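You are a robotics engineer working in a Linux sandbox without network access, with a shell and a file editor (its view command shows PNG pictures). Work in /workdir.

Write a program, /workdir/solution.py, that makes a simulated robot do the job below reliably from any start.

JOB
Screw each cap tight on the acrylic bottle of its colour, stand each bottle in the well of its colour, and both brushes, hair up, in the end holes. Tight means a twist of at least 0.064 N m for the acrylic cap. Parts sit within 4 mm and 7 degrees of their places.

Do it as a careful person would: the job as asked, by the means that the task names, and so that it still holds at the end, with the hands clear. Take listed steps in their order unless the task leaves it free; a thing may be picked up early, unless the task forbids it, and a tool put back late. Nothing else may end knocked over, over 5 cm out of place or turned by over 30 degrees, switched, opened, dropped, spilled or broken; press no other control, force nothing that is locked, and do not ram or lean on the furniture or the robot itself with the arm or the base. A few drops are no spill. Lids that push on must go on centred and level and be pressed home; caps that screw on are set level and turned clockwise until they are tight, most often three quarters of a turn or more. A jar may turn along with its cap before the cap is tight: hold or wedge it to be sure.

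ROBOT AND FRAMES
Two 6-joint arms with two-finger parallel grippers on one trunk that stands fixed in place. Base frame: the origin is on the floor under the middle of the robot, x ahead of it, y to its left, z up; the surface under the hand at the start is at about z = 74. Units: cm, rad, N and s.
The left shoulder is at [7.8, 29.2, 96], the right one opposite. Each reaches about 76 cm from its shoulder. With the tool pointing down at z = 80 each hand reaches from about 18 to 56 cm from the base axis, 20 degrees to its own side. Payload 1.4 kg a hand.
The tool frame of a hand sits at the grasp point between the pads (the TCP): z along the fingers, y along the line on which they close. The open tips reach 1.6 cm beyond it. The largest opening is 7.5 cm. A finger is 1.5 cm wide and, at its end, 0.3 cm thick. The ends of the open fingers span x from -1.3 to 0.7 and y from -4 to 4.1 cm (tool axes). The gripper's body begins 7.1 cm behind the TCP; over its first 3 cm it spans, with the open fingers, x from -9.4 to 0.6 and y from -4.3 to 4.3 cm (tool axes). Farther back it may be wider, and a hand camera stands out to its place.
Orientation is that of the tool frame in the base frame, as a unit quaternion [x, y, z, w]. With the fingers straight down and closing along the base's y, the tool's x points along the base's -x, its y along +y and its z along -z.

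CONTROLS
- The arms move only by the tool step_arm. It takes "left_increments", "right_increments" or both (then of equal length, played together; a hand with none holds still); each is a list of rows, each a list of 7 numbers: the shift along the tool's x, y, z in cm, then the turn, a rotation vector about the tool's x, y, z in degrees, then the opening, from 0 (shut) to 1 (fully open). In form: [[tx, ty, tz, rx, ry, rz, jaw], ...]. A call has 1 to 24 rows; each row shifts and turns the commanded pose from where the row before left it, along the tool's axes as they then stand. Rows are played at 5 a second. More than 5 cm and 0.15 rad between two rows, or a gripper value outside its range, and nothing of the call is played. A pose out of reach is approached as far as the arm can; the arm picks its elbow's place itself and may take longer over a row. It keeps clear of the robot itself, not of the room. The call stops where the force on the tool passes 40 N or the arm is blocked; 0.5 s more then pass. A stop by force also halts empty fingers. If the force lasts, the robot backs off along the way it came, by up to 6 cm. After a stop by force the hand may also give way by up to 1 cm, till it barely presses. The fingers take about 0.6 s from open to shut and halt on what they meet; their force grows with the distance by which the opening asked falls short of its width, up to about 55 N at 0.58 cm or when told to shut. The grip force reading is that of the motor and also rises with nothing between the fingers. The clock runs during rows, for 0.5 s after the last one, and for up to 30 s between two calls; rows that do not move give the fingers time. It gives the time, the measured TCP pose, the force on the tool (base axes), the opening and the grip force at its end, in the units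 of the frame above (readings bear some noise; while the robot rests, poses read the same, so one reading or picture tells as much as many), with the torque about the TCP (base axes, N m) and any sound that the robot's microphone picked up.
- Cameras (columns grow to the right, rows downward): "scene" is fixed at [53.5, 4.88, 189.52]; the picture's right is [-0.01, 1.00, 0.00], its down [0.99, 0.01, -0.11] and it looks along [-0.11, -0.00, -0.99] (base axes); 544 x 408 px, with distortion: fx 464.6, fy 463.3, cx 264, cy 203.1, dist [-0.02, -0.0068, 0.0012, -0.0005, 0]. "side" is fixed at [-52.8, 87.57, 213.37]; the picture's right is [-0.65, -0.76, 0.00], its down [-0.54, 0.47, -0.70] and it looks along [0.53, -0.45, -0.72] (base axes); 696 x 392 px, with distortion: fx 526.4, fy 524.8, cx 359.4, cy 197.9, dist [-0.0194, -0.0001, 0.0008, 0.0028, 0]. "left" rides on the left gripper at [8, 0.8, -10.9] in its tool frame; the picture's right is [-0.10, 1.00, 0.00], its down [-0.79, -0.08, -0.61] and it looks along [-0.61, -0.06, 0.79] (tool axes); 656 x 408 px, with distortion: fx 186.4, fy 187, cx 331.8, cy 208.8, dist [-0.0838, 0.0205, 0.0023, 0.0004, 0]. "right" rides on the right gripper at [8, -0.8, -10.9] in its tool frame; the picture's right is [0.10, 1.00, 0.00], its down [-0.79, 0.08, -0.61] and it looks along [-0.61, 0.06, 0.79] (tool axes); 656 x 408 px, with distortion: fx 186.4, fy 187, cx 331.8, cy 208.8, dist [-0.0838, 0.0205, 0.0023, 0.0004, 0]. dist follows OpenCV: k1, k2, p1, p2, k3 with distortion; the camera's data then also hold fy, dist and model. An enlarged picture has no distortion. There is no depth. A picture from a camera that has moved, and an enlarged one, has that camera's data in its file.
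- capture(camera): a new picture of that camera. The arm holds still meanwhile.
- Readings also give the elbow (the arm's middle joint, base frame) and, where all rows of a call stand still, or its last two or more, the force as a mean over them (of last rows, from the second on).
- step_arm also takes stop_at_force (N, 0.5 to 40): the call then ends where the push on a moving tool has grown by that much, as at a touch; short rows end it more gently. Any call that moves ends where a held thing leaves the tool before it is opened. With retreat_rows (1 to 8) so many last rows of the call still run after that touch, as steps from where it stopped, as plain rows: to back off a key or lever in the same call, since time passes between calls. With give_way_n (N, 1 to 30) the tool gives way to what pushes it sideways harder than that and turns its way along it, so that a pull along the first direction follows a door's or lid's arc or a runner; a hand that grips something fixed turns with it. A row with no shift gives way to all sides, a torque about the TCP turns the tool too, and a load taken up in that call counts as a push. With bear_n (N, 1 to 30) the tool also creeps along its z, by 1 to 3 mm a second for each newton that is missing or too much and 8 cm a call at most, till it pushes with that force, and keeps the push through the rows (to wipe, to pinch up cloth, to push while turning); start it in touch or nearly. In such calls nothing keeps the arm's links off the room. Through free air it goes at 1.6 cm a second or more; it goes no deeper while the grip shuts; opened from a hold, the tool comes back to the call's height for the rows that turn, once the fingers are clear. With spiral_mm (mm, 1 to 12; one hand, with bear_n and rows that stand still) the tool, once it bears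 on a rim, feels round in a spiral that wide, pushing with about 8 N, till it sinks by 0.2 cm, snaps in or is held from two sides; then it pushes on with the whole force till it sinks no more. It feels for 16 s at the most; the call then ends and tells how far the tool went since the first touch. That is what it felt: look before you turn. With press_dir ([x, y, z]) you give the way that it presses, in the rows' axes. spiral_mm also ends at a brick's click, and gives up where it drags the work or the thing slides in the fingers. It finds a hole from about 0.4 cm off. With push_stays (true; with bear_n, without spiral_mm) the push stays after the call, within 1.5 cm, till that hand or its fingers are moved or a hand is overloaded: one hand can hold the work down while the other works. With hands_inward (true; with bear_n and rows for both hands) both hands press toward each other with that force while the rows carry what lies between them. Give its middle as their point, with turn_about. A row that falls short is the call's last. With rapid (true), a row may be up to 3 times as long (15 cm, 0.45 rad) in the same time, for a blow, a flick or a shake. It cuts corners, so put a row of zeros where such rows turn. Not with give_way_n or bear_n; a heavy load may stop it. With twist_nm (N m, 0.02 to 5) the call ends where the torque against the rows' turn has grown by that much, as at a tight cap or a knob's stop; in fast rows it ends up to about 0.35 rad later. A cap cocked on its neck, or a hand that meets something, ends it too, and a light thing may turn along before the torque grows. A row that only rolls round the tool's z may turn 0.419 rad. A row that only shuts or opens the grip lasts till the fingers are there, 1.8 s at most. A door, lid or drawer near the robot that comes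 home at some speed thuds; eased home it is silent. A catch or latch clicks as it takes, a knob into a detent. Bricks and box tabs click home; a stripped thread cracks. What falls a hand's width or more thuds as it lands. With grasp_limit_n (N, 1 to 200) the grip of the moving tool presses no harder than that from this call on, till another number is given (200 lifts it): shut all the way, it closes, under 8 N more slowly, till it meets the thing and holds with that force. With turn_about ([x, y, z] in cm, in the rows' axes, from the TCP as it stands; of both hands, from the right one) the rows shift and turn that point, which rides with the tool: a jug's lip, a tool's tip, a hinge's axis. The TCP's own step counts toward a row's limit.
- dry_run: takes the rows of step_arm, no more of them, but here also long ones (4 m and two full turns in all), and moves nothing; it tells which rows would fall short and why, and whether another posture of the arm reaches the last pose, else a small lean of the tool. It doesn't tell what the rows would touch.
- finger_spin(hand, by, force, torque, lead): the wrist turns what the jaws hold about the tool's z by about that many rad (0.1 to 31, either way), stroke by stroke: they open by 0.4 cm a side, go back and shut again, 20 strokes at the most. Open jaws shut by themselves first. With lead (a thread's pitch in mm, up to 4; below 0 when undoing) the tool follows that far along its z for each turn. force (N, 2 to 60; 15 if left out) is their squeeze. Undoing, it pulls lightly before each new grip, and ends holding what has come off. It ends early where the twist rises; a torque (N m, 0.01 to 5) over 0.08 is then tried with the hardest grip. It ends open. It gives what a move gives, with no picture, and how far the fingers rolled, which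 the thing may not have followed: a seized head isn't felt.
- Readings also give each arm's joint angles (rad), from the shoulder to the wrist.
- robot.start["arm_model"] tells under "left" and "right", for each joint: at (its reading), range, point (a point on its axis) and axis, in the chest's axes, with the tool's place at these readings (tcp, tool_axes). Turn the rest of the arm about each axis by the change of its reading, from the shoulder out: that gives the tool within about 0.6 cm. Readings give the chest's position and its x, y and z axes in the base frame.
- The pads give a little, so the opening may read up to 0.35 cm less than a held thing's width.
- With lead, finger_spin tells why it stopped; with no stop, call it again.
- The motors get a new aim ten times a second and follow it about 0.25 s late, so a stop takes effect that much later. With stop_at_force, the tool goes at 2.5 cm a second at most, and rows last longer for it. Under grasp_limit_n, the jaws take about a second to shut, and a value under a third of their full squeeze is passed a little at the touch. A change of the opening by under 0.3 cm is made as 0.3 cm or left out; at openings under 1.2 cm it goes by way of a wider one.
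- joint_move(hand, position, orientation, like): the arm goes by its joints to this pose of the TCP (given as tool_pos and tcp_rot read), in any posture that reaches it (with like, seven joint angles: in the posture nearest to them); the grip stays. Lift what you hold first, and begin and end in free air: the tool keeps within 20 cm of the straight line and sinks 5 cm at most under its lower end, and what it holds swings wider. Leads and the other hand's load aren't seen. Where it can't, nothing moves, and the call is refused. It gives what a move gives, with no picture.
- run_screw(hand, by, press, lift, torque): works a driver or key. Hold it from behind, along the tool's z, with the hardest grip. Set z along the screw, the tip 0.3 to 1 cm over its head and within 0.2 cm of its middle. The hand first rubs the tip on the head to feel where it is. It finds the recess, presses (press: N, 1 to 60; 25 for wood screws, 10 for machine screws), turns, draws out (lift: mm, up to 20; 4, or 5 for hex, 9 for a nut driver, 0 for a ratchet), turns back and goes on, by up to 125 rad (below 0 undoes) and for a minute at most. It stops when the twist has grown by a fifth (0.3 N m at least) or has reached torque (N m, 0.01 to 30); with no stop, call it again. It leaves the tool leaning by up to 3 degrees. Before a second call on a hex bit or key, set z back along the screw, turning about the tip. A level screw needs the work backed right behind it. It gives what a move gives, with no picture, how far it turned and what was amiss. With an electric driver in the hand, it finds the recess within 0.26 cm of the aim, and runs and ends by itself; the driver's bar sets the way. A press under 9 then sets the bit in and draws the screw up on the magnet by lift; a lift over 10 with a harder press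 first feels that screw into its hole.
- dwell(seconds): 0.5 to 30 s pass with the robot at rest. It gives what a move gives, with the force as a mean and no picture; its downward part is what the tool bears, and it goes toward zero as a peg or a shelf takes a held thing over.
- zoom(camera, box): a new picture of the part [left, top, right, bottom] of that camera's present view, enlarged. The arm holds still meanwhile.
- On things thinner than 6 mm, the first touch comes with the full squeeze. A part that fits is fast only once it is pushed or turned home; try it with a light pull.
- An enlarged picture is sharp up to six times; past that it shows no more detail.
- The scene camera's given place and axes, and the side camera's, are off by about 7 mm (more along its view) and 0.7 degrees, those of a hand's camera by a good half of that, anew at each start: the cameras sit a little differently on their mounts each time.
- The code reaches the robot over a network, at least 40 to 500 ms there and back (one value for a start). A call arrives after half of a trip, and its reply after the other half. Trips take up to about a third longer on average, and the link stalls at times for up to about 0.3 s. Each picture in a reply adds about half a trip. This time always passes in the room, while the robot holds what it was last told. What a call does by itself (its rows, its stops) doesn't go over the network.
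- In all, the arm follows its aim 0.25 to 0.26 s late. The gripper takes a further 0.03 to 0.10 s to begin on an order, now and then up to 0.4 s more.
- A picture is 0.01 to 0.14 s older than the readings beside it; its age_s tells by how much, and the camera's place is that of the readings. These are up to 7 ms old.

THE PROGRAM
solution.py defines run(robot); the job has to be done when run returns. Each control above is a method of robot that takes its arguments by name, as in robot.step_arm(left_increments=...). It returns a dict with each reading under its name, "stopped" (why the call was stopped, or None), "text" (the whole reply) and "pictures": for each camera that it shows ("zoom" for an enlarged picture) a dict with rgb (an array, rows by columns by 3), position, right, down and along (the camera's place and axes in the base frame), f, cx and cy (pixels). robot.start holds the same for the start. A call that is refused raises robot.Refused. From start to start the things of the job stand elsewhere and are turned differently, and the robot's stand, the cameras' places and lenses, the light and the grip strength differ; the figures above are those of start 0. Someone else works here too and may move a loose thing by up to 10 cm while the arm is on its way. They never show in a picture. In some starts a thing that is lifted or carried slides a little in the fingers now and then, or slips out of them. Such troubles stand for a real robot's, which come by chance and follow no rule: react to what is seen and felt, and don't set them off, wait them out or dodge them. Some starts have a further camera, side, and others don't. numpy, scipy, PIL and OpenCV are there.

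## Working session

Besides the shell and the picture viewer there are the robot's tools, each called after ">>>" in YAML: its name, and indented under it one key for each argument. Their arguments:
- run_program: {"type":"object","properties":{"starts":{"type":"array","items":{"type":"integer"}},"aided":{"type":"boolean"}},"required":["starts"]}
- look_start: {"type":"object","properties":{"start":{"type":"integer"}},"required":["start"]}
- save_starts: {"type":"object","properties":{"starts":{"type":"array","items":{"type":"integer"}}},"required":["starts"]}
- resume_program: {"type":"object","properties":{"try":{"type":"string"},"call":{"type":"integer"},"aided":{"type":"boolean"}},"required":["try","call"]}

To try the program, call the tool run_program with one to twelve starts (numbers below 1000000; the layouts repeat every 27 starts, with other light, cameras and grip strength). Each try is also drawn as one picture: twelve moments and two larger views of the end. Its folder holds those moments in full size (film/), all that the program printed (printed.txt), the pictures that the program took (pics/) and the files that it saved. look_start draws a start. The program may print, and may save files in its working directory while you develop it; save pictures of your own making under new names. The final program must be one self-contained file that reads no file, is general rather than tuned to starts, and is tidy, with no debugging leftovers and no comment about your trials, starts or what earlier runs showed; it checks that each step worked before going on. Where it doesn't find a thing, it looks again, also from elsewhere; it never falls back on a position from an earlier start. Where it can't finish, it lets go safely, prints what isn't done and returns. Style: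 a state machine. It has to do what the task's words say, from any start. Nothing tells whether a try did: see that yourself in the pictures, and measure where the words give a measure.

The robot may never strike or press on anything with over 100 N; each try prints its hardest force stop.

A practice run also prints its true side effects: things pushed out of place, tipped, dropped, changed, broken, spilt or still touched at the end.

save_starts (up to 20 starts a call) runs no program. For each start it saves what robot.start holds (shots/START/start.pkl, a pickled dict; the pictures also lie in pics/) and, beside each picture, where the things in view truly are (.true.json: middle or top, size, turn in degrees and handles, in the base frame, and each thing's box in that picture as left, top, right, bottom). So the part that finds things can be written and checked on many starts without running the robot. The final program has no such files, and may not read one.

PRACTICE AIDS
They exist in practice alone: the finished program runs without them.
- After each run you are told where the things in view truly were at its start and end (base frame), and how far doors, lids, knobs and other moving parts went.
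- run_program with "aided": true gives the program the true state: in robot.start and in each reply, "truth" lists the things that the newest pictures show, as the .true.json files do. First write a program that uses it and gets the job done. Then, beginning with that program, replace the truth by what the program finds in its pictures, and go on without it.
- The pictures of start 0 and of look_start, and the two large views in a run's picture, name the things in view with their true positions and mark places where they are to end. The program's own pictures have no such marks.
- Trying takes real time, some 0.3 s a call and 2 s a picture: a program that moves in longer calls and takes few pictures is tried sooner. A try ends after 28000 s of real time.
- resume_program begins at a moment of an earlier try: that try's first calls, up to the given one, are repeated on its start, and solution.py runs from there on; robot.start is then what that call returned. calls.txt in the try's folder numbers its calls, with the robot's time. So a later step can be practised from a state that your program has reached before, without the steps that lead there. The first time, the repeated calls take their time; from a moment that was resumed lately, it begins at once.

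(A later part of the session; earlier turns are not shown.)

```bash
cd /workdir; cat parts/00* parts/10* parts/20*
```

```text
"""Paint stand job."""
from contextlib import contextmanager, suppress
from dataclasses import dataclass, replace
from enum import Enum
from functools import cached_property
from itertools import chain

import cv2
import numpy as np
from scipy.optimize import least_squares
from scipy.spatial.transform import Rotation

TABLE_Z, BOARD_Z = 74.0, 74.6


class Trouble(Exception):
    """A step did not go as planned."""

# ---------------------------------------------------------------- geometry

UP = np.array([0.0, 0.0, 1.0])
TOOL_DOWN = np.diag([-1.0, 1.0, -1.0])


def unit(v):
    v = np.asarray(v, float)
    return v / np.maximum(np.linalg.norm(v, axis=-1, keepdims=True), 1e-9)


def dot(a, b):
    return (a * b).sum(-1)


def norm(v):
    return np.linalg.norm(v, axis=-1)


def apply(rotation, v):
    return (rotation @ np.asarray(v, float)[..., None])[..., 0]


def inverse(rotation):
    return np.swapaxes(rotation, -1, -2)


def about(axis, angle):
    """Rotations by the given angles about axis 0, 1 or 2."""
    c, s = np.cos(angle), np.sin(angle)
    i, j = (axis + 1) % 3, (axis + 2) % 3
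    out = np.zeros(np.shape(angle) + (3, 3))
    out[..., axis, axis] = 1
    out[..., i, i] = out[..., j, j] = c
    out[..., i, j], out[..., j, i] = -s, s
    return out


def from_vector(v):
    return Rotation.from_rotvec(v).as_matrix()


def to_vector(rotation):
    return Rotation.from_matrix(rotation).as_rotvec()


def angle_between(a, b):
    return np.arctan2(norm(np.cross(a, b)), dot(a, b))


def turn_onto(a, b):
    """The shortest rotation that takes direction a to direction b."""
    return from_vector(unit(np.cross(a, b)) * angle_between(a, b)[..., None])


def across(axis):
    """Two unit vectors at right angles to an axis and to each other."""
    first = unit(np.cross(axis, np.where(np.abs(axis[..., 2:]) > 0.9, [1.0, 0, 0], UP)))
    return first, np.cross(axis, first)


def tool_axes(heading, lean):
    """Tool axes with level jaws, leaning from straight down toward a heading."""
    return about(2, heading) @ about(1, -np.asarray(lean, float)) @ TOOL_DOWN


def grid(*ranges):
    """All combinations of the given values, one array for each range."""
    return [a.ravel() for a in np.meshgrid(*ranges, indexing="ij")]


def cube(centre, half):
    return centre + np.stack(grid(*[[-half, half]] * 3), 1)


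def degrees(first, last, step):
    return np.radians(np.arange(first, last + step / 2, step))


@dataclass(eq=False)
class Solid:
    """A box, or a cylinder about its third axis, with half its sizes."""
    centre: np.ndarray
    axes: np.ndarray
    half: np.ndarray
    round: bool = False

    def distance(self, points):
        """No more than the distance of the points from the solid; negative inside it."""
        x, y, z = np.moveaxis(np.abs((points - self.centre) @ self.axes), -1, 0)
        if self.round:
            return np.maximum(np.sqrt(x * x + y * y) - self.half[0], z - self.half[2])
        return np.maximum(np.maximum(x - self.half[0], y - self.half[1]), z - self.half[2])


# -------------------------------------------------------------- kinematics

JOINT_LOW = np.array([-2.583, -1.536, 0.60, -1.536, 0.25, -2.059])
JOINT_HIGH = np.array([3.019, 2.059, 3.054, 1.536, 2.89, 2.059])
SHOULDER_OUT, UPPER_ARM, WRIST_LINK = 2.0, 26.4, 7.4
FOREARM = np.array([24.5, 0.0, 6.0])
ELBOW_STRAIGHT = np.arctan2(FOREARM[2], FOREARM[0])
WRIST_TO_TCP = np.array([4.4, 0.0, 16.63])


def arm_root(side):
    return np.array([6.0, 30.0 * side, 96.0])


def forward(side, q):
    """The ideal arm: TCP, tool axes, and the places of shoulder, elbow and both wrist joints."""
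    q = np.moveaxis(np.asarray(q, float), -1, 0)
    plane = about(2, -side * q[0])
    shoulder = arm_root(side) + apply(plane, [SHOULDER_OUT, 0, 0])
    elbow = shoulder + apply(plane @ about(1, q[1]), [0, 0, UPPER_ARM])
    pitch = elbow + apply(plane @ about(1, q[1] + q[2] - np.pi / 2), FOREARM)
    link = plane @ about(1, q[1] + q[2] + q[3] - np.pi)
    wrist = pitch + apply(link, [0, 0, -WRIST_LINK])
    axes = link @ about(0, side * (q[4] - np.pi / 2)) @ about(2, side * q[5]) @ TOOL_DOWN
    return wrist + apply(axes, WRIST_TO_TCP), axes, (shoulder, elbow, pitch, wrist)


def backward(side, tcp, axes):
    """Joint angles of the ideal arm for a tool pose; NaN where it is too far away."""
    wrist = tcp - apply(axes, WRIST_TO_TCP) - arm_root(side)
    heading = np.arctan2(wrist[..., 1], wrist[..., 0])
    m = about(2, -heading) @ axes @ TOOL_DOWN
    swing = np.arcsin(np.clip(-m[..., 1, 2], -1, 1))
    pitch = np.arctan2(m[..., 0, 2], m[..., 2, 2])
    roll = np.arctan2(m[..., 1, 0], m[..., 1, 1])
    out = np.hypot(wrist[..., 0], wrist[..., 1]) - SHOULDER_OUT + WRIST_LINK * np.sin(pitch)
    high = wrist[..., 2] + WRIST_LINK * np.cos(pitch)
    forearm = norm(FOREARM)
    cosine = (out ** 2 + high ** 2 - UPPER_ARM ** 2 - forearm ** 2) / (2 * UPPER_ARM * forearm)
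    bend = np.arccos(np.where(np.abs(cosine) <= 1, cosine, np.nan))
    shoulder = np.arctan2(out, high) - np.arctan2(forearm * np.sin(bend), UPPER_ARM + forearm * cosine)
    elbow = bend + ELBOW_STRAIGHT
    return np.stack([-side * heading, shoulder, elbow, pitch + np.pi - shoulder - elbow,
                     side * swing + np.pi / 2, side * roll], -1)


def joint_room(q):
    """How far the nearest joint is from its end; negative where a pose can't be reached."""
    return np.nan_to_num(np.minimum(q - JOINT_LOW, JOINT_HIGH - q).min(-1), nan=-1.0)

# ---------------------------------------------------------------- pictures

BROWN = np.array([0.2, -0.3])           # the chroma of the board
WHITE = np.array([-0.1, 0.2])           # the tint of white paper on it


class View:
    """A picture together with the best known pose of its camera."""

    def __init__(self, picture, place=None, axes=None):
        self.rgb = picture["rgb"]
        self.size = np.array(self.rgb.shape[1::-1])
        self.focal = np.array([picture["f"], picture.get("fy", picture["f"])])
        self.centre = np.array([picture["cx"], picture["cy"]])
        self.dist = picture.get("dist")
        self.stated_place = np.array(picture["position"], float)
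        self.stated_axes = Rotation.from_matrix(
            np.stack([picture["right"], picture["down"], picture["along"]], 1)).as_matrix()
        self.place = self.stated_place if place is None else place
        self.axes = self.stated_axes if axes is None else axes
        self.hidden = None              # a mask of what the robot covers
        self.covariance = None          # of the camera's turn and shift, once landmarks have fixed them

    def project(self, points):
        local = (points - self.place) @ self.axes
        xy = local[..., :2] / np.maximum(local[..., 2:], 0.1)
        if self.dist is not None:
            k1, k2, p1, p2 = self.dist[:4]
            x, y = xy[..., 0], xy[..., 1]
            rr = np.minimum(x * x + y * y, 9.0)
            radial = 1 + k1 * rr + k2 * rr * rr
            xy = np.stack([x * radial + 2 * p1 * x * y + p2 * (rr + 2 * x * x),
                           y * radial + 2 * p2 * x * y + p1 * (rr + 2 * y * y)], -1)
        return self.centre + self.focal * xy

    def on_level(self, pixels, z):
        """Where the rays through pixels of an undistorted picture meet the level z."""
        xy = (np.asarray(pixels, float) - self.centre) / self.focal
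        rays = np.concatenate([xy, np.ones_like(xy[..., :1])], -1) @ self.axes.T
        return self.place + rays * (z - self.place[2]) / np.minimum(rays[..., 2:], -1e-3)

    def shows(self, pixels, border=2):
        inside = np.all((pixels >= border) & (pixels <= self.size - 1 - border), -1)
        return inside if self.hidden is None else inside & (sample(self.hidden, pixels) < 0.5)

    def hide(self, centres, radii):
        """Mask what some balls cover."""
        if self.hidden is None:
            self.hidden = np.zeros(self.rgb.shape[:2], np.uint8)
        depths = (centres - self.place) @ self.axes[:, 2]
        for centre, radius, depth in zip(centres, np.broadcast_to(radii, len(centres)), depths):
            if depth > 2 * radius:
                size = radius * self.scale_at(centre) * norm(centre - self.place) / depth
                cv2.circle(self.hidden, self.project(centre).astype(int).tolist(), int(size) + 1, 1, -1)

    def scale_at(self, point):
        """Pixels to the centimetre at a point."""
        return self.focal[0] / max((point - self.place) @ self.axes[:, 2], 1.0)

    def smooth(self, blur):
        return cv2.GaussianBlur(np.sqrt(self.rgb.astype(np.float32) + 4), (0, 0), blur)

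    @cached_property
    def softened(self):
        return packed(self.smooth(1.1))

    @cached_property
    def edge_field(self):
        """The doubled angle of the edges' normals, as vectors that are short where there is no edge."""
        image = self.smooth(2.0)
        gx, gy = cv2.Sobel(image, -1, 1, 0) / 8, cv2.Sobel(image, -1, 0, 1) / 8
        xx, xy, yy = dot(gx, gx), dot(gx, gy), dot(gy, gy)
        return packed(cv2.GaussianBlur(np.stack([xx - yy, 2 * xy], 2) / (xx + yy + 0.004)[..., None], (0, 0), 1.5))

    @cached_property
    def tint(self):
        """Colour, regardless of brightness, as a vector from the brown of board and table."""
        red, green, blue = np.moveaxis(np.log(cv2.GaussianBlur(self.rgb.astype(np.float32), (0, 0), 1) + 8), 2, 0)
        chroma = np.stack([red - green, blue - (red + green) / 2], 2)
        brown = np.vstack([BROWN, chroma[norm(chroma - BROWN) < 0.3]])
        return packed(chroma - np.median(brown, axis=0))


def packed(image):
    """An image in thousandths, which halves its size."""
    return np.round(1000 * image).astype(np.int16)


def sample(image, pixels):
    """Interpolated values of an image at an array of pixel positions."""
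    flat = np.clip(np.asarray(pixels, np.float32).reshape(-1, 2), -1e4, 1e4)
    padded = np.concatenate([flat, np.zeros((-len(flat) % 256, 2), np.float32)]).reshape(-1, 256, 2)
    values = cv2.remap(image, padded, None, cv2.INTER_LINEAR, borderMode=cv2.BORDER_REPLICATE)
    values = values * np.float32(0.001 if image.dtype == np.int16 else 1)
    return values.reshape((-1,) + image.shape[2:])[:len(flat)].reshape(np.shape(pixels)[:-1] + image.shape[2:])


def project_edges(view, points, tangents):
    """Pixels of edge points and the normals of the edges there."""
    pixels = view.project(points)
    along = unit(view.project(points + 0.01 * tangents) - pixels)
    return pixels, np.stack([-along[..., 1], along[..., 0]], -1)


def nearest_edges(image, pixels, normals, reach):
    """For each pixel, the offset along its normal to a clear nearby edge, and whether there is one."""
    steps = np.arange(-reach - 1.5, reach + 1.51, 0.5)
    profile = sample(image, pixels[:, None] + steps[:, None] * normals[:, None])
    slope = norm(profile[:, 2:] - profile[:, :-2])
    before, middle, after, steps = slope[:, :-2], slope[:, 1:-1], slope[:, 2:], steps[2:-2]
    peaks = (middle >= before) & (middle >= after)
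    merit = np.minimum(middle, 0.6) * peaks * np.exp(-0.5 * (steps / (0.6 * reach)) ** 2)
    best = np.arange(len(pixels)), merit.argmax(1)
    curve = np.minimum(before[best] - 2 * middle[best] + after[best], -1e-6)
    return steps[best[1]] + 0.25 * (before[best] - after[best]) / curve, merit[best] > 0.07


def outline_merit(views, outline, trials):
    """For each set of parameters, how well an outline runs along the edges in the views, from -1 to 1."""
    total, count = 0, 10
    for view in views:
        points, tangents, usable = outline(trials, view)
        pixels, n = project_edges(view, points, tangents)
        f, usable = sample(view.edge_field, pixels), usable & view.shows(pixels)
        agreement = f[..., 0] * (n[..., 0] ** 2 - n[..., 1] ** 2) + 2 * f[..., 1] * n[..., 0] * n[..., 1]
        total, count = total + (agreement * usable).sum(-1), count + usable.sum(-1)
    return total / np.maximum(count, 0.8 * np.median(count))


def search_outline(views, outline, guess, spread, rng, count=3000):
    """Coarse random search for the parameters at which an outline lies along edges in the views."""
    trials = guess + spread * rng.normal(size=(count, len(guess)))
    trials[0], keep = guess, max(count // 250, 4)
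    for shrink in (0.25, 0.16, 0.1, 0.07, 0.045, 0.0):
        merits = np.concatenate([outline_merit(views, outline, part)
                                 for part in np.array_split(trials, len(trials) // 400 + 1)])
        best = trials[np.argsort(-merits)[:keep]]
        trials = np.vstack([best, np.repeat(best, 30, 0) + shrink * spread * rng.normal(size=(30 * keep, len(guess)))])
    return best[0]


@dataclass
class Fit:
    values: np.ndarray
    covariance: np.ndarray
    shown: np.ndarray       # for each view, how many points of the outline it shows
    matched: np.ndarray     # and how many of them lie on edges

    def count(self):
        return self.matched.sum()

    def share(self):
        return self.matched.sum() / max(self.shown.sum(), 1)


def fit_outline(views, outline, guess, spread, reaches=(8, 5, 3, 3), prior=None, slack=None):
    """Refine the parameters of an outline on the edges in views, each of which may be off by a slack in pixels."""
    size, shifts = len(guess), np.zeros(2 * len(views))
    values, prior = np.append(guess, shifts), np.append(guess if prior is None else prior, shifts)
    spread = np.append(spread, shifts + 1e-3 if slack is None else np.repeat(slack, 2))
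    nudges = np.vstack([np.zeros(len(values)), 1e-3 * np.eye(len(values))])

    def drawn(values, number):
        pixels = views[number].project(outline(values[:size] + nudges[:size + 1, :size], views[number])[0])
        moved = (values + nudges)[:, None, size + 2 * number:size + 2 * number + 2]
        return np.concatenate([pixels, np.repeat(pixels[:1], len(shifts), 0)]) + moved

    for reach in reaches:
        targets, shown = [], []
        for number, view in enumerate(views):
            points, tangents, usable = outline(values[:size], view)
            pixels, normals = drawn(values, number)[0], project_edges(view, points, tangents)[1]
            usable = usable & view.shows(pixels, 4)
            offsets, found = nearest_edges(view.softened, pixels, normals, reach)
            targets.append((pixels + offsets[:, None] * normals, normals, usable & found))
            shown.append(usable.sum())
        for _ in range(4):
            misses = [dot(drawn(values, number) - edges, normals)[:, used]
                      for number, (edges, normals, used) in enumerate(targets)]
            errors, *nudged = np.concatenate(misses, 1)
            slopes = (nudged - errors).T / 1e-3
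            weighted = slopes / (1 + (errors / (0.25 * reach)) ** 2)[:, None]
            information = weighted.T @ slopes + np.diag(1 / spread ** 2)
            values = values - np.linalg.solve(information, weighted.T @ errors + (values - prior) / spread ** 2)
    return Fit(values[:size], np.linalg.inv(information)[:size, :size], np.array(shown),
               np.array([(np.abs(miss[0]) < 1.3).sum() for miss in misses]))


def straight_edge(start, end, count):
    start, end = np.array(start, float), np.array(end, float)
    parts = 0.07 + 0.86 * (np.arange(count)[:, None] + 0.5) / count
    return start + parts * (end - start), np.tile(unit(end - start), (count, 1))


def level_circle(centre, radius, count):
    a = np.arange(count) * 2 * np.pi / count
    out = np.stack([np.cos(a), np.sin(a), 0 * a], 1)
    return np.array(centre) + radius * out, np.cross(UP, out)
```

```bash
cd /workdir; cat parts/30* parts/40*
```

```text
# ------------------------------------------------------------------- stand

# The stand's own frame: x across it and away from the colour marks, y along it, z up from its foot.
STAND_HALF = np.array([3.2, 16.8])
DECK_HEIGHT, POST_HEIGHT, POST_INSIDE = 3.2, 6.6, 13.8
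WELL_RADIUS, HOLE_RADIUS, ROW_X, HOLE_Y = 1.8, 0.54, 0.4, 15.3
WELL_FLOOR, HOLE_FLOOR = 0.6, 0.6
WELL_YS = 5.4 * np.arange(-2, 3)
MARK_XS, MARK_ZS, MARK_HALF = (-2.86, -1.78), (1.32, 2.72), 1.495


def stand_edges():
    """Points on the stand's edges, with their tangents and the normals of their faces."""
    edges = []

    def frame(corners, counts, normal):
        for i in range(4):
            edges.append(straight_edge(corners[i], corners[(i + 1) % 4], counts[i % 2]) + (normal,))

    side, end = STAND_HALF
    for y in WELL_YS:
        low, high = y - MARK_HALF, y + MARK_HALF
        edges.append(level_circle([ROW_X, y, DECK_HEIGHT], WELL_RADIUS, 24) + (UP,))
        frame([[x, b, DECK_HEIGHT] for x, b in zip(np.repeat(MARK_XS, 2), (low, high, high, low))], (4, 3), UP)
        frame([[-side, b, z] for z, b in zip(np.repeat(MARK_ZS, 2), (low, high, high, low))], (4, 3), [-1, 0, 0])
    for s in (-1, 1):
        edges.append(level_circle([ROW_X, s * HOLE_Y, POST_HEIGHT], HOLE_RADIUS, 16) + (UP,))
        frame([[x, s * y, POST_HEIGHT] for x, y in ((-side, POST_INSIDE), (side, POST_INSIDE), (side, end),
                                                    (-side, end))], (10, 6), UP)
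        edges.append(straight_edge([s * side, -13, DECK_HEIGHT], [s * side, 13, DECK_HEIGHT], 24) + (UP,))
    return (np.vstack([e[0] for e in edges]), np.vstack([e[1] for e in edges]),
            np.vstack([np.tile(e[2], (len(e[0]), 1)) for e in edges]))


class Stand:
    POINTS, TANGENTS, NORMALS = stand_edges()

    def __init__(self, x, y, yaw, z=BOARD_Z):
        self.origin, self.yaw, self.axes = np.array([x, y, z]), yaw, about(2, yaw)

    def at(self, local):
        return self.origin + np.asarray(local, float) @ self.axes.T

    def local(self, points):
        return (points - self.origin) @ self.axes

    def corners(self, margin):
        x, y = STAND_HALF + margin
        return self.at(np.stack(grid([-x, x], [-y, y], [0, POST_HEIGHT]), 1))

    def solids(self):
        side, end = STAND_HALF
        posts = [([0, way * (POST_INSIDE + end) / 2, POST_HEIGHT / 2], [side, (end - POST_INSIDE) / 2, POST_HEIGHT / 2])
                 for way in (-1, 1)]
        return [Solid(self.at(centre), self.axes, np.array(half))
                for centre, half in posts + [([0, 0, DECK_HEIGHT / 2], [side, end, DECK_HEIGHT / 2])]]

    def edges(self, eye):
        """Points on the edges that face an eye, and their tangents."""
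        facing = dot(unit(self.local(eye) - self.POINTS), self.NORMALS) > 0.2
        return self.at(self.POINTS[facing]), self.TANGENTS[facing] @ self.axes.T

    def wells(self):
        return self.at(np.stack(grid(ROW_X, WELL_YS, WELL_FLOOR), 1))

    def holes(self):
        return self.at(np.stack(grid(ROW_X, [-HOLE_Y, HOLE_Y], HOLE_FLOOR), 1))

    def hues(self, views):
        """The colours of the marks at the wells, as directions of tint."""
        marks = self.at(np.stack(grid(np.mean(MARK_XS), WELL_YS, DECK_HEIGHT), 1))
        tints = [np.where(view.shows(view.project(marks))[:, None], sample(view.tint, view.project(marks)), np.nan)
                 for view in views]
        return unit(np.nanmedian(tints, axis=0))

    def slips(self):
        """Shifts by one well, which leave the stand looking much the same."""
        return WELL_YS[1:4, None] * self.axes[:, 1]


def stand_candidates(view):
    """Likely poses of the stand, from a map of the view at the height of its deck."""
    cell = 0.4
    xs, ys = np.arange(0, 100, cell), np.arange(-75, 75, cell)
    ground = np.stack(np.meshgrid(xs, ys, [BOARD_Z + DECK_HEIGHT], indexing="ij"), -1)[:, :, 0]
    chart = sample(view.smooth(max(0.3, 0.35 * cell * view.scale_at(ground[125, 187]))), view.project(ground))
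    chart = np.log(chart[..., 0])
    span = np.arange(-50, 51) * cell
    u, v = np.meshgrid(span, span, indexing="ij")
    found = []
    for yaw in degrees(-88, 90, 2):
        x, y = u * np.cos(yaw) + v * np.sin(yaw), v * np.cos(yaw) - u * np.sin(yaw)
        wood = (np.abs(x) < STAND_HALF[0]) & (np.abs(y) < STAND_HALF[1])
        wells = np.hypot(x[..., None], y[..., None] - WELL_YS).min(-1) < WELL_RADIUS
        around = (np.abs(x) < STAND_HALF[0] + 2) & (np.abs(y) < STAND_HALF[1] + 2) & ~wood
        web = wood & ~wells & (np.abs(x) < 1.5)
        responses = [cv2.filter2D(chart, -1, (bright / bright.sum() - dark / dark.sum()).astype(np.float32))
                     for bright, dark in ((wood & ~wells, around & (x > 0)), (wood & ~wells, around & (x < 0)),
                                          (2 * web, wells))]
        merit = np.minimum(np.minimum(*responses[:2]), 2 * responses[2]) + responses[2]
        i, j = np.unravel_index(merit.argmax(), merit.shape)
        found.append((merit[i, j], xs[i], ys[j], yaw))
    chosen = []
    for _, x, y, yaw in sorted(found, reverse=True):
        if all(np.hypot(x - a, y - b) > 2.5 or abs(yaw - c) > 0.15 for a, b, c in chosen):
            chosen.append((x, y, yaw))
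    return [Stand(*pose) for pose in chosen[:4]]

# -------------------------------------------------------------------- arms

FULL_GAP = 7.5
BLOCKING_FORCE = 24                     # N; more than the joints' friction explains
JOINT_FRICTION = np.array([0.002, 0.004, 0.002, 0.009, 0.008, 0.010])    # rad by which a joint trails its aim
JOINT_SLACK = np.array([0.001, 0.0015, 0.002, 0.003, 0.003, 0.005])      # rad that count as arrived
JOINT_STIFFNESS = np.array([320, 320, 320, 25, 25, 25]) * 100.0          # N cm / rad

# A finger in tool axes, level by level: z, its edge toward -x, its thickness.
FINGER = np.array([(1.6, -0.6, 0.3), (0.9, -1.2, 0.47), (0.1, -1.9, 0.66), (-0.9, -2.8, 0.9), (-2.2, -4.0, 1.5),
                   (-3.8, -5.5, 2.3), (-5.1, -9.6, 2.8)])
FINGER_FRONT = 0.65
FINGER_BALLS = np.array([(x, way * thick / 2, z - 0.3 * thick, thick / 2) for z, back, thick in FINGER
                         for x in np.linspace(back + thick / 2, FINGER_FRONT - thick / 2,
                                              int((FINGER_FRONT - back) / (0.5 + thick / 2)) + 2)
                         for way in (-1, 1)])
HAND_BALLS = np.array([(x, y, -7.3, 1.8) for x in (-8.3, -5.7, -3.1, -0.5) for y in (-3.3, -1.1, 1.1, 3.3)]
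                      + [(-4.4, 0, -10.5, 3.6), (-8.3, 0, -9.6, 2.2), (-4.4, 0, -13.5, 3.6), (-4.4, 0, -16.6, 4.6),
                         (0.5, 0, -12.3, 1.6), (3, 0, -12.3, 1.6), (5.5, 0, -12.3, 1.6), (8.7, 0, -11.8, 2.9)])


class Camera:
    """One of the robot's cameras. `pose_of` corrects the stated pose of its pictures."""

    def __init__(self, robot, name):
        self.robot, self.name = robot, name
        self.full = View(robot.start["pictures"][name])
        self.turn, self.shift = np.eye(3), np.zeros(3)

    def pose_of(self, view):
        return view.stated_place + self.shift, self.turn @ view.stated_axes

    def adopt(self, view):
        self.turn, self.shift = view.axes @ view.stated_axes.T, view.place - view.stated_place

    def look(self, points):
        """An enlarged picture that takes in the points."""
        self.full.place, self.full.axes = self.pose_of(self.full)
        size = self.full.size
        pixels = np.clip(self.full.project(points), 0, size)
        half = np.maximum(np.ptp(pixels, axis=0) / size, 1 / 6).max() * size / 2
        middle = np.clip((pixels.min(0) + pixels.max(0)) / 2, half, size - half)
        box = [int(round(v)) for v in np.concatenate([middle - half, middle + half])]
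        view = View(self.robot.zoom(camera=self.name, box=box)["pictures"]["zoom"])
        view.place, view.axes = self.pose_of(view)
        return view


class HandCamera(Camera):
    def __init__(self, robot, arm):
        super().__init__(robot, arm.name)
        self.arm = arm
        tcp, axes, _ = forward(arm.side, arm.q)
        self.mount_place, self.mount_axes = (self.full.place - tcp) @ axes, axes.T @ self.full.axes

    def joints_of(self, view):
        axes = view.stated_axes @ self.mount_axes.T
        return backward(self.arm.side, view.stated_place - axes @ self.mount_place, axes)

    def pose_at(self, q):
        tcp, axes = self.arm.pose(q)
        errors = self.arm.errors
        return (tcp + apply(axes, self.mount_place + errors[14:17]),
                axes @ from_vector(errors[11:14]) @ self.mount_axes)

    def pose_of(self, view):
        return self.pose_at(self.arm.q if view is self.full else self.joints_of(view))

    def look(self, points):
        """As for any camera, but with the arm at rest and the hand's own fingers masked."""
        self.arm.rest()
        view = super().look(points)
        tcp, axes = self.arm.pose()
        view.hidden = np.zeros(view.rgb.shape[:2], np.uint8)
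        finger = np.array([(x, self.arm.gap / 2 + y, z + 0.05) for z, back, thick in FINGER
                           for x in (back - 0.1, FINGER_FRONT + 0.1) for y in (-0.05, thick + 0.15)])
        palm = np.stack(grid([-9.6, 0.8], [-6, 6], [-5.6, -8]), 1)
        for part in (finger, finger * [1, -1, 1], palm):
            pixels = np.clip(view.project(tcp + part @ axes.T), -2e4, 2e4).astype(np.int32)
            cv2.fillConvexPoly(view.hidden, cv2.convexHull(pixels), 1)
        return view


class Arm:
    """One arm, with a model of how its true pose differs from its readings."""

    # joint zeros, shift and tilt of the arm's foot, turn and shift of the hand camera, play of the wrist's joints
    USUAL_ERRORS = np.append(np.zeros(17), [0.004, 0.003])
    ERROR_SPREAD = np.repeat([0.02, 0.04, 1.5, 0.012, 0.004, 0.35, 0.0015], [3, 3, 3, 2, 3, 3, 2])
    VIEW_NOISE = np.diag(np.repeat([0.0018, 0.045], 3) ** 2)

    def __init__(self, robot, name):
        self.robot, self.name, self.side = robot, name, 1 if name == "left" else -1
        self.errors = self.USUAL_ERRORS
        self.shift = np.zeros(3)        # how far the tool truly is from its reading when it is low and near the robot
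        self.stations = []              # joint readings, each with the camera's true place and axes and their covariance
        self.read(robot.start)
        self.aim, self.opening = self.q, min(self.gap, FULL_GAP)
        self.load = None                # what the hand holds, in tool axes
        self.moving, self.parked = False, False
        self.fell_short = False         # the robot has cut the last move short to keep clear of itself
        self.camera = HandCamera(robot, self)

    def read(self, reply):
        axes = Rotation.from_quat(reply[self.name + "_tcp_rot"]).as_matrix()
        self.q = backward(self.side, np.array(reply[self.name + "_tool_pos"]), axes)
        if np.isnan(self.q).any():
            self.q = np.delete(reply[self.name + "_joint angles"], 2)
        self.gap, self.force = reply[self.name + "_finger_gap"], np.array(reply[self.name + "_ft_force"])
        return reply

    def foot(self):
        return arm_root(self.side), from_vector(np.append(self.errors[9:11], 0)), self.errors[6:9]

    def offsets(self, q):
        """True joint angles less their readings. The hand's weight takes up the play of the wrist."""
        pitch, swing, roll = q[..., 1] + q[..., 2] + q[..., 3] - np.pi, q[..., 4] - np.pi / 2, q[..., 5]
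        below = WRIST_LINK + 5 * np.cos(swing) - 1.5 * np.sin(swing) * np.sin(roll)
        levers = np.stack([-below * np.sin(pitch) - 1.5 * np.cos(roll) * np.cos(pitch),
                           -np.cos(pitch) * (5 * np.sin(swing) + 1.5 * np.sin(roll) * np.cos(swing))], -1)
        return self.errors[:6] + self.errors[17:] * np.tanh(levers) @ np.eye(6)[3:5]

    def pose(self, q=None):
        """The true TCP and tool axes at joint readings."""
        q = self.q if q is None else q
        tcp, axes, _ = forward(self.side, q + self.offsets(q))
        root, tilt, shift = self.foot()
        return (tcp - root) @ tilt.T + root + shift, tilt @ axes

    def joints(self, tcp, axes):
        """The joint readings at which the tool truly has a pose."""
        root, tilt, shift = self.foot()
        q = backward(self.side, (tcp - shift - root) @ tilt + root, tilt.T @ axes)
        return q - self.offsets(q - self.errors[:6])

    def balls(self, q, gap, load=None):
        """Centres and radii of balls that cover the hand, its load and the forearm."""
        fingers = FINGER_BALLS + np.sign(FINGER_BALLS) * [0, gap / 2, 0, 0]
        parts = np.vstack([fingers, HAND_BALLS] + ([] if load is None else [np.column_stack(load.balls())]))
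        tcp, axes = self.pose(q)
        _, elbow, pitch, _ = (joint[..., None, :] for joint in forward(self.side, q)[2])
        forearm = pitch + np.linspace(0, 1, 6)[:, None] * (elbow - pitch)
        return (np.concatenate([tcp[..., None, :] + parts[:, :3] @ inverse(axes), forearm], -2),
                np.append(parts[:, 3], np.full(6, 5.0)))

    def carried(self):
        return self.load.carried(*self.pose())

    def load_solids(self, margin=0.0):
        return [] if self.load is None else self.carried().solids(margin)

    def note(self, view):
        """Keep the true camera pose of a view, along with the first and the latest others."""
        station = self.camera.joints_of(view), view.place, view.axes, view.covariance
        self.stations = self.stations[:8] + self.stations[8:][-15:] + [station]

    def calibrate(self):
        """Fit the error model to the noted camera poses; gives the misfit, 1 being usual."""
        q, places, axes, covariances = (np.array(part) for part in zip(*self.stations))
        weights = np.linalg.inv(np.linalg.cholesky(covariances + self.VIEW_NOISE))

        def misfit(errors):
            self.errors = errors
            place, turned = self.camera.pose_at(q)
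            misses = np.column_stack([to_vector(turned @ inverse(axes)), place - places])
            return np.append(apply(weights, misses), (errors - self.USUAL_ERRORS) / self.ERROR_SPREAD)

        result = least_squares(misfit, self.errors, x_scale=self.ERROR_SPREAD, loss="soft_l1", f_scale=2.5)
        self.errors, near = result.x, backward(self.side, np.array([25.0, 15 * self.side, 80]), TOOL_DOWN)
        self.shift = self.pose(near)[0] - forward(self.side, near)[0]
        return np.sqrt(np.mean(result.fun[:6 * len(q)] ** 2))

    def anchor(self):
        """Set the commanded pose, which steps are counted from, to where the arm is."""
        self.aim = np.clip(self.q, JOINT_LOW + 0.01, JOINT_HIGH - 0.01)
        tcp, axes, _ = forward(self.side, self.aim)
        with suppress(self.robot.Refused):
            self.read(self.robot.joint_move(
                hand=self.name, position=tcp.tolist(), orientation=Rotation.from_matrix(axes).as_quat().tolist(),
                like=np.insert(self.aim, 2, 0).tolist()))

    def rest(self):
        if self.moving:
            self.read(self.robot.dwell(seconds=0.5))
        self.moving = False

    def send(self, aims, **options):
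        """Play one row for each of at most 24 joint aims. Gives the reason if the call ended early."""
        tcp, axes, _ = forward(self.side, np.vstack([self.aim, aims]))
        back = inverse(axes[:-1])
        rows = np.column_stack([apply(back, np.diff(tcp, axis=0)), np.degrees(to_vector(back @ axes[1:])),
                                np.full(len(aims), self.opening / FULL_GAP)])
        reply = self.read(self.robot.step_arm(**{self.name + "_increments": rows.tolist()}, **options))
        self.moving, self.parked = np.abs(rows[-2:, :6]).max() > 0, False
        short = next((key for key in reply if "out of reach" in key), None)
        stopped, self.fell_short = reply["stopped"] or short, bool(short)
        self.aim = self.q if stopped else aims[-1]
        return stopped

    def aims_along(self, path, stride, turn, push):
        """Aims for a path of joint angles, set ahead by the joints' friction and by their give under a push."""
        path = np.vstack([self.q, path])
        tcp, axes, _ = forward(self.side, path)
        stretch = 1 / np.sin(np.clip(path[:, 2] - ELBOW_STRAIGHT, 0.2, np.pi / 2))     # a straight elbow is slow
        cost = np.max([norm(np.diff(tcp, axis=0)) / stride, norm(to_vector(inverse(axes[:-1]) @ axes[1:])) / turn,
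                       np.abs(np.diff(stretch)) / 0.13], axis=0)
        progress = np.concatenate([[0], np.cumsum(cost + 1e-6)])
        stations = np.linspace(0, progress[-1], int(progress[-1]) + 2)
        points = np.stack([np.interp(stations, progress, column) for column in path.T], 1)
        lead, aims = np.clip(self.aim - self.q, -JOINT_FRICTION, JOINT_FRICTION), []
        for before, point in zip(points, points[1:]):
            keen = np.minimum(np.abs(point - before) / (0.5 * JOINT_SLACK), 1)
            lead = lead + keen * (JOINT_FRICTION * np.sign(point - before) - lead)
            aims.append(point + lead + self.give(point, push))
        return np.array(aims)

    def give(self, q, push):
        """How far the joints yield when the TCP pushes straight down with a force."""
        heights = forward(self.side, q + np.vstack([np.zeros(6), 1e-5 * np.eye(6)]))[0][:, 2]
        return -push * (heights[1:] - heights[0]) / 1e-5 / JOINT_STIFFNESS

    def follow(self, path, stride=3.0, push=0.0):
        aims = self.aims_along(path, stride, min(0.11, 0.06 * stride), push)
        aims = np.vstack([aims, np.tile(aims[-1], (2, 1))])
        for part in np.array_split(aims, (len(aims) - 1) // 24 + 1):
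            stopped = self.send(part)
            if stopped:
                raise Trouble(f"the {self.name} arm was stopped: {stopped}")

    def glide(self, tcp, axes, stride=1.0, push=0.0):
        """Move straight to a pose; gives its joint angles."""
        first, turned = self.pose()
        parts = np.linspace(0, 1, 9)[1:, None]
        path = self.joints(first + parts * (tcp - first), from_vector(parts * to_vector(axes @ turned.T)) @ turned)
        if joint_room(path).min() < 0:
            raise Trouble(f"the {self.name} arm can't reach that far")
        self.follow(path, stride, push)
        return path[-1]

    def settle(self, q, tolerance, point, tries=8):
        """Nudge the aim until a point of the tool rests where the joint angles q put it; gives the miss."""
        for attempt in range(tries):
            if self.miss(q, point) < tolerance * (1 + attempt / tries):
                break
            error = np.clip(q - self.q, -0.03, 0.03)
            way = np.sign(error)
            slack = np.maximum(0.7 * JOINT_FRICTION - (self.aim - self.q) * way, 0) * way
            aim = self.aim + np.where(np.abs(error) > JOINT_SLACK, 0.7 * error + slack, 0)
            if norm(self.force) > BLOCKING_FORCE or self.send(np.tile(aim, (3, 1))):
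                break
        return self.miss(q, point)

    def miss(self, q, point):
        tcp, axes = self.pose(np.array([self.q, q]))
        shift = np.diff(tcp + apply(axes, point), axis=0)[0]
        return norm(shift * [1, 1, 0.5]) + max(0, 5 * norm(to_vector(axes[0] @ axes[1].T)) - 0.07)

    def grip(self, opening, force=None):
        self.opening = float(np.clip(opening, 0, FULL_GAP))
        self.send(np.tile(self.aim, (2, 1)), **({} if force is None else {"grasp_limit_n": force}))
```

```bash
cd /workdir; cat parts/50* parts/60*
```

```text
# ------------------------------------------------------------------ things


class Shape:
    """A solid of revolution. Places on it are given as (height above its foot, radius)."""

    def __init__(self, name, profile, lines, bodies, painted, grips, rim=None):
        self.name, self.profile, self.bodies = name, np.array(profile), bodies
        self.painted = np.array(painted)        # places, each with the range of sines of elevation from which it shows
        self.rim = rim                          # the height of the cap's rim, if it is a bottle with its cap on
        self.length, self.radius = self.profile.max(0)
        self.grips = np.array(grips)            # height on the shape, depth along the tool's z, width, cost
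        steps = np.diff(self.profile, axis=0)
        normals = unit(np.stack([-steps[:, 1], steps[:, 0]], 1))
        sides = [(*(corner + part * step), step[1] / step[0], way)
                 for corner, step in zip(self.profile, steps) if step[0] > 0.25 and corner[1] + step[1] > 0
                 for count in [int(step[0] / (0.2 + 0.04 * self.length)) + 1]
                 for part in (np.arange(count) + 0.5) / count for way in (-1, 1)]
        rims = [(*corner, *before, *after, corner[0] in lines, angle)
                for corner, before, after in zip(self.profile[1:], normals, normals[1:])
                if corner[0] in lines or dot(before, after) < 0.97
                for angle in np.linspace(0, 2 * np.pi, int(10 + 14 * corner[1]), endpoint=False)]
        self.sides, self.rims = np.array(sides).T, np.array(rims).T

    def outline(self, middle, axis, eye):
        """Points on the silhouette and on lines of the surface, their tangents, and which ones face the eye."""
        middle, axis = middle[..., None, :], axis[..., None, :]
        foot = middle - axis * self.length / 2
        above = dot(eye - foot, axis)
        aside = eye - foot - above[..., None] * axis
        height, radius, slope, way = self.sides
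        cosine = (radius + slope * (above - height)) / np.maximum(norm(aside), 1e-3)
        sine = way * np.sqrt(np.maximum(1 - cosine ** 2, 0))
        out = cosine.clip(-1, 1)[..., None] * unit(aside) + sine[..., None] * np.cross(axis, unit(aside))
        sides = foot + height[:, None] * axis + radius[:, None] * out, axis + slope[:, None] * out, np.abs(cosine) < 0.9

        height, radius, up_1, out_1, up_2, out_2, line, angle = self.rims
        first, second = across(axis)
        cosine, sine = np.cos(angle)[:, None], np.sin(angle)[:, None]
        out = cosine * first + sine * second
        up, outward = above - height, dot(aside, out) - radius
        faces_1, faces_2 = up_1 * up + out_1 * outward, up_2 * up + out_2 * outward
        seen = (faces_1 * faces_2 < 0) | ((line > 0) & (np.minimum(faces_1, faces_2) > 0.25 * np.hypot(up, outward)))
        rims = foot + height[:, None] * axis + radius[:, None] * out, cosine * second - sine * first, seen
        return tuple(np.concatenate(pair, -1 if pair[0].dtype == bool else -2) for pair in zip(sides, rims))

    def paint_points(self, middle, axis, eye):
        """Points on the coloured parts, and which of them face the eye."""
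        middle, axis = middle[..., None, :], axis[..., None, :]
        height, radius, lowest, highest = np.repeat(self.painted, 3, 0).T
        angle, elevation = np.tile([-1.0, 0, 1], len(self.painted))[:, None], dot(unit(eye - middle), axis)
        toward = unit(eye - middle - dot(eye - middle, axis)[..., None] * axis)
        out = np.cos(angle) * toward + np.sin(angle) * np.cross(axis, toward)
        return (middle + (height - self.length / 2)[:, None] * axis + radius[:, None] * out,
                (elevation >= lowest) & (elevation <= highest))


BODY_PROFILE = [(0, 0), (0, 1.5), (0.3, 1.75), (6.4, 1.75), (6.95, 1.63), (7.4, 1.32), (7.68, 0.97)]
CAP_PROFILE = [(0, 0), (0, 1.41), (1.4, 1.41), (1.95, 1.35), (2.1, 1.21), (2.11, 1.16), (2.12, 0)]
BODY_PAINT = [(0.4, 1.75, -1, -0.05), (6.7, 1.67, -0.3, 1), (7.1, 1.48, -0.1, 1)]
LABEL_HEIGHTS = 0.82, 6.16              # the edges of a bottle's label, which is white on half of its round
CAP_SET, CAP_TIGHT = 8.33, 7.73      # height of a cap's rim on its bottle, at both ends of the thread
CAP_GRIP, BODY_GRIP = (1.35, 0.9, 2.8, 0), (5.6, 0.7, 3.5, 0)


def bottle_with_cap(rim):
    return Shape("bottle", BODY_PROFILE + [(rim - 0.02, 0.97)] + [(rim + s, r) for s, r in CAP_PROFILE[1:]],
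                 lines=[rim + 2.11], bodies=[(0, 7.4, 1.75), (7.4, rim + 2.15, 1.41)],
                 painted=BODY_PAINT + [(rim + 2.12, 0.6, 0.15, 1)],
                 grips=[(rim + 1.2, 0.9, 2.8, 0), BODY_GRIP], rim=rim)


CAP = Shape("cap", CAP_PROFILE, lines=[2.11], bodies=[(0, 2.12, 1.41)],
            painted=[(2.12, 0.6, 0.15, 1), (2.12, -0.6, 0.15, 1)], grips=[CAP_GRIP, (1.5, 1.1, 2.8, 0.4)])
BOTTLE = Shape("bottle", BODY_PROFILE + [(8.8, 0.95), (8.81, 0.81), (8.82, 0)], lines=[8.81],
               bodies=[(0, 7.4, 1.75), (7.4, 8.8, 1.0)], painted=BODY_PAINT, grips=[BODY_GRIP, (4.2, 0.7, 3.5, 0)])
SCREWING = [bottle_with_cap(rim) for rim in np.linspace(CAP_SET, CAP_TIGHT, 4)]
LOOSE, CAPPED = SCREWING[0], SCREWING[-1]
BOTTLES = [BOTTLE, LOOSE, CAPPED]
BRUSH = Shape("brush", [(0, 0), (0.03, 0.15), (0.2, 0.3), (2.5, 0.4), (5, 0.47), (11, 0.53), (13.48, 0.47),
                        (13.5, 0.46), (15, 0.42), (19.5, 0)], lines=[13.48],
              bodies=[(0, 15.5, 0.5), (15.5, 19.5, 0.85)],
              painted=[(height, 0.15, -1, 1) for height in (0.6, 2, 3.5, 5, 8, 10.5, 12, 13)],
              grips=[(10.0, 0.8, 1.05, 0), (11.0, 0.8, 1.05, 0.1), (8.0, 0.8, 1.05, 0.1), (10.0, 1.3, 1.05, 0.5)])


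@dataclass(eq=False)
class Thing:
    """A cap, bottle or brush. Its axis points from its foot to its top; `middle` is None while it is not found."""
    shape: Shape
    paint: int = None                   # the well that its colour belongs to
    middle: np.ndarray = None
    axis: np.ndarray = None
    capping: bool = False               # a bottle's cap has been set on it, but is not yet known to be tight
    turned: float = 0.0                 # rad by which that cap has been turned since
    failures: int = 0

    def __str__(self):
        return "a brush" if self.shape is BRUSH else f"the {self.shape.name} of well {self.paint + 1}"

    def update(self, seen):
        self.shape, self.middle, self.axis = seen.shape, seen.middle, seen.axis

    def looks(self):
        """The shapes that it may have by now."""
        return BOTTLES if self.capping else [self.shape]

    def shaped(self, shape):
        return replace(self, shape=shape).put(self.at(0), self.axis)

    def at(self, height):
        return self.middle + (np.asarray(height, float)[..., None] - self.shape.length / 2) * self.axis

    def put(self, foot, axis=UP):
        """The thing as it would be with its foot at a place."""
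        return replace(self, middle=foot + axis * self.shape.length / 2, axis=axis)

    def carried(self, tcp, axes):
        """A thing given in tool axes, in the base frame."""
        return replace(self, middle=tcp + axes @ self.middle, axis=axes @ self.axis)

    def seen_from(self, tcp, axes):
        return replace(self, middle=(self.middle - tcp) @ axes, axis=self.axis @ axes)

    def tilt(self):
        return angle_between(self.axis, UP)

    def is_askew(self):
        """Whether it is a cap that leans on an edge, and would drop onto its rim on a level place."""
        return self.shape is CAP and 0.1 < self.tilt() < 0.6

    def is_overturned(self):
        return self.shape is CAP and self.tilt() > 1.2

    def righted(self):
        return replace(self, axis=UP) if self.is_askew() else self

    def distance(self, points):
        """Negative for points well inside the thing itself."""
        height = (points - self.at(0)) @ self.axis
        return norm(points - self.at(height)) - np.interp(height, *self.shape.profile.T, left=0, right=0) + 0.03

    def solids(self, margin=0.0):
        axes = np.column_stack([*across(self.axis), self.axis])
        return [Solid(self.at((low + high) / 2), axes, np.array([radius, radius, (high - low) / 2]) + margin, True)
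                for low, high, radius in self.shape.bodies]

    def balls(self):
        radius = max(self.shape.radius, 0.8)
        heights = np.linspace(0.5 * radius, self.shape.length - 0.5 * radius, int(self.shape.length / radius) + 1)
        return self.at(heights), np.full(len(heights), 1.1 * radius)

    def corners(self, margin):
        reach = self.shape.radius + margin
        return np.vstack([cube(end, reach) for end in self.at([self.shape.radius, min(self.shape.length - 1, 14)])])
# ------------------------------------------------------------------- scene

BOARD_HALF, BOARD_OFFSET = np.array([16.5, 40.0, 0.3]), -4.6
REST_HEIGHT, REST_BARS = 1.17, [4.1, 12.9]     # the rest on which the brushes lie, and where its bars cross them
BAR = np.array([(3.5, 0, 82.9), (13.05, 44.3, 3.3)])       # middle and half sizes of the bar that carries the arms
BAR_ROOM = np.array([[(3.5, 0, 82.2), (13.1, 44.5, 3.4)], [(3.5, 0, 83.85), (13.7, 44.5, 2.35)]])   # barred to them
BAR_SHADOW = 5.5                        # cm from the bar within which the board's edge is too faint to go by
CEILING = 86.0                          # above all that stands on the board, except for the brushes
MOST_FAILURES = 6                       # after so many, a thing is left alone
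EVERYWHERE = np.array([300.0, 300.0, 50.0])


class Scene:
    """What is known of the workplace."""

    def __init__(self, arms):
        self.arms, self.stand, self.board, self.hues, self.rests = arms, None, None, None, []
        self.caps = [Thing(CAP, paint) for paint in range(5)]
        self.bottles = [Thing(BOTTLE, paint) for paint in range(5)]
        self.brushes = [Thing(BRUSH), Thing(BRUSH)]
        self.lost = []                  # things as they were last known, if they have gone missing since the survey

    def things(self):
        """A cap that is on its bottle counts as part of it."""
        loose = [cap for cap, bottle in zip(self.caps, self.bottles) if bottle.shape is BOTTLE]
        return self.bottles + self.brushes + loose

    def missing(self):
        return [thing for thing in self.things() if thing.middle is None]

    def lose(self, thing):
        self.lost.append(replace(thing))
        thing.middle = None

    def usable(self):
        return [thing for thing in self.things() if thing.middle is not None and thing.failures < MOST_FAILURES]

    @contextmanager
    def hiding(self, things):
        """The scene as it would be without some things."""
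        places = [thing.middle for thing in things]
        for thing in things:
            thing.middle = None
        try:
            yield
        finally:
            for thing, place in zip(things, places):
                thing.middle = place

    def homes(self, thing):
        """Where the foot of a thing may be at the end."""
        return {CAPPED: self.stand.wells()[thing.paint or 0][None], BRUSH: self.stand.holes()}.get(thing.shape, [])

    def is_home(self, thing):
        return thing.middle is not None and thing.tilt() < 0.12 and any(
            norm(thing.at(0) - foot) < 0.9 for foot in self.homes(thing))

    def lay_rests(self):
        """Put in the bars of the rest under the brushes that lie on it."""
        for brush in self.brushes:
            if brush.middle is not None and brush.tilt() > 1.4 and brush.middle[2] > BOARD_Z + REST_HEIGHT \
                    and all(rest.distance(brush.at(REST_BARS)).min() > 1.0 for rest in self.rests):
                axes = about(2, np.arctan2(brush.axis[1], brush.axis[0]))
                self.rests += [Solid(bar * [1, 1, 0] + BOARD_Z * UP, axes, np.array([0.55, 2.4, 1.65]))
                               for bar in brush.at(REST_BARS)]

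    def lay_board(self):
        self.board = Solid(self.stand.at([BOARD_OFFSET, 0, -BOARD_HALF[2]]), self.stand.axes, BOARD_HALF)

    def on_board(self, x, y, z):
        return self.board.centre * [1, 1, 0] + np.stack(grid(x, y, z), 1) @ self.board.axes.T

    def inside_board(self, points):
        """How far points lie inside the board's rim."""
        return (BOARD_HALF - np.abs((points - self.board.centre) @ self.board.axes))[..., :2].min(-1)

    def support(self, points):
        return np.where(self.inside_board(points) > 0, BOARD_Z, TABLE_Z)

    def settled(self, thing):
        """A thing that stands about upright on the board or the table, set exactly so."""
        foot = thing.at(0) * [1, 1, 0] + self.support(thing.at(0)) * UP
        return thing.put(foot) if thing.tilt() < 0.1 and norm(foot - thing.at(0)) < 0.35 else thing

    def bar(self):
        return Solid(BAR[0] + np.mean([arm.shift for arm in self.arms], axis=0), np.eye(3), BAR[1])

    def solids(self, without=()):
        """The table, all that stands on it, and the robot's bar above it."""
        found = [ceiling(TABLE_Z), self.bar()] + self.rests
        if self.stand is not None:
            found += [self.board] + self.stand.solids()
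        return found + self.clutter(without)

    def clutter(self, without=()):
        return [solid for thing in self.things() if thing.middle is not None and thing not in without
                for solid in thing.solids()]

    def room_at(self, point):
        """How far a point is from anything known but the brushes' rest."""
        return min(solid.distance(point) for solid in self.solids() if solid not in self.rests)

    def depth_of(self, goal):
        """How far the foot of a thing at a goal lies below the rim of a well, a hole or a neck."""
        return next(rise for rise in np.arange(0, 20, 0.05) if self.room_at(goal.at(0) + (rise + 0.02) * UP) > 0)

    def landmarks(self, eye):
        """Points on the edges of the stand and the board that an eye can see, and their tangents."""
        corners = self.on_board(*np.outer(BOARD_HALF[:2], [-1, 1]), BOARD_Z)[[0, 1, 3, 2, 0]]
        edges = [self.stand.edges(eye)]
        for start, end in zip(corners, corners[1:]):
            drop = (BOARD_Z - TABLE_Z) * UP * (np.cross(end - start, eye - start)[2] > 0)
            edges.append(straight_edge(start - drop, end - drop, int(norm(end - start))))
        points, tangents = (np.vstack(part) for part in zip(*edges))
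        seen = in_sight(points, eye, self.solids()) & (self.bar().distance(points) > BAR_SHADOW)
        return points[seen], tangents[seen]

    def backdrop(self):
        """The space behind the board, where a leaflet or anything else may stand."""
        if self.board is None:
            return Solid(np.array([100.0, 0, 75]), np.eye(3), np.array([50.0, 150, 30]))
        axes = self.board.axes @ about(1, 0.35)
        foot = self.on_board(BOARD_HALF[0] + 1.8, 0, TABLE_Z)[0]
        return Solid(foot + axes @ [40, 0, 14], axes, np.array([40.0, 150, 15]))

    def obstacles(self, arm, without=()):
        """All that an arm has to keep clear of while the other one is parked."""
        feet = [Solid(arm_root(side) + arm.shift - 12 * UP, np.eye(3), np.array([5.5, 5.5, height]), True)
                for side, height in ((arm.side, 17), (-arm.side, 28))]
        lost = [solid for thing in self.lost for solid in thing.solids()]
        return self.solids(without) + lost + feet + barred(arm) + [self.backdrop()]

    def other_arms(self, arm):
        return [Solid(centre, np.eye(3), np.full(3, radius), True)
                for other in self.arms if other is not arm and not other.parked
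                for centre, radius in zip(*other.balls(other.q, other.gap)) if radius > 0.4]


def ceiling(height):
    return Solid(np.array([0, 0, height - EVERYWHERE[2]]), np.eye(3), EVERYWHERE)


def barred(arm):
    """The space round the bar that the robot keeps an arm out of."""
    return [Solid(middle + arm.shift, np.eye(3), half) for middle, half in BAR_ROOM]


def clearance(arm, q, gap, solids, load=None):
    """For each set of joint angles, how near the arm comes to the solids; 2 stands for anything more."""
    centres, radii = arm.balls(q, gap, load)
    centres = np.ascontiguousarray(np.moveaxis(centres, -2, 0)).reshape(len(radii), -1, 3)
    gaps = np.full(centres.shape[1], 2.0)
    if len(gaps):
        low, high = centres.min(1) - radii[:, None] - 2, centres.max(1) + radii[:, None] + 2
        for solid in solids:
            reach = np.abs(solid.axes) @ solid.half
            near = np.all((low < solid.centre + reach) & (high > solid.centre - reach), -1)
            if near.any():
                gaps = np.minimum(gaps, (solid.distance(centres[near]) - radii[near, None]).min(0))
    return gaps.reshape(np.shape(q)[:-1])


def in_sight(points, eye, solids):
    steps = np.minimum(0.3 * 1.18 ** np.arange(30), 0.9 * norm(eye - points)[..., None])
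    rays = points[..., None, :] + steps[..., None] * unit(eye - points)[..., None, :]
    clear = np.ones(points.shape[:-1], bool)
    for solid in solids:
        clear &= solid.distance(rays).min(-1) > -0.03
    return clear
```

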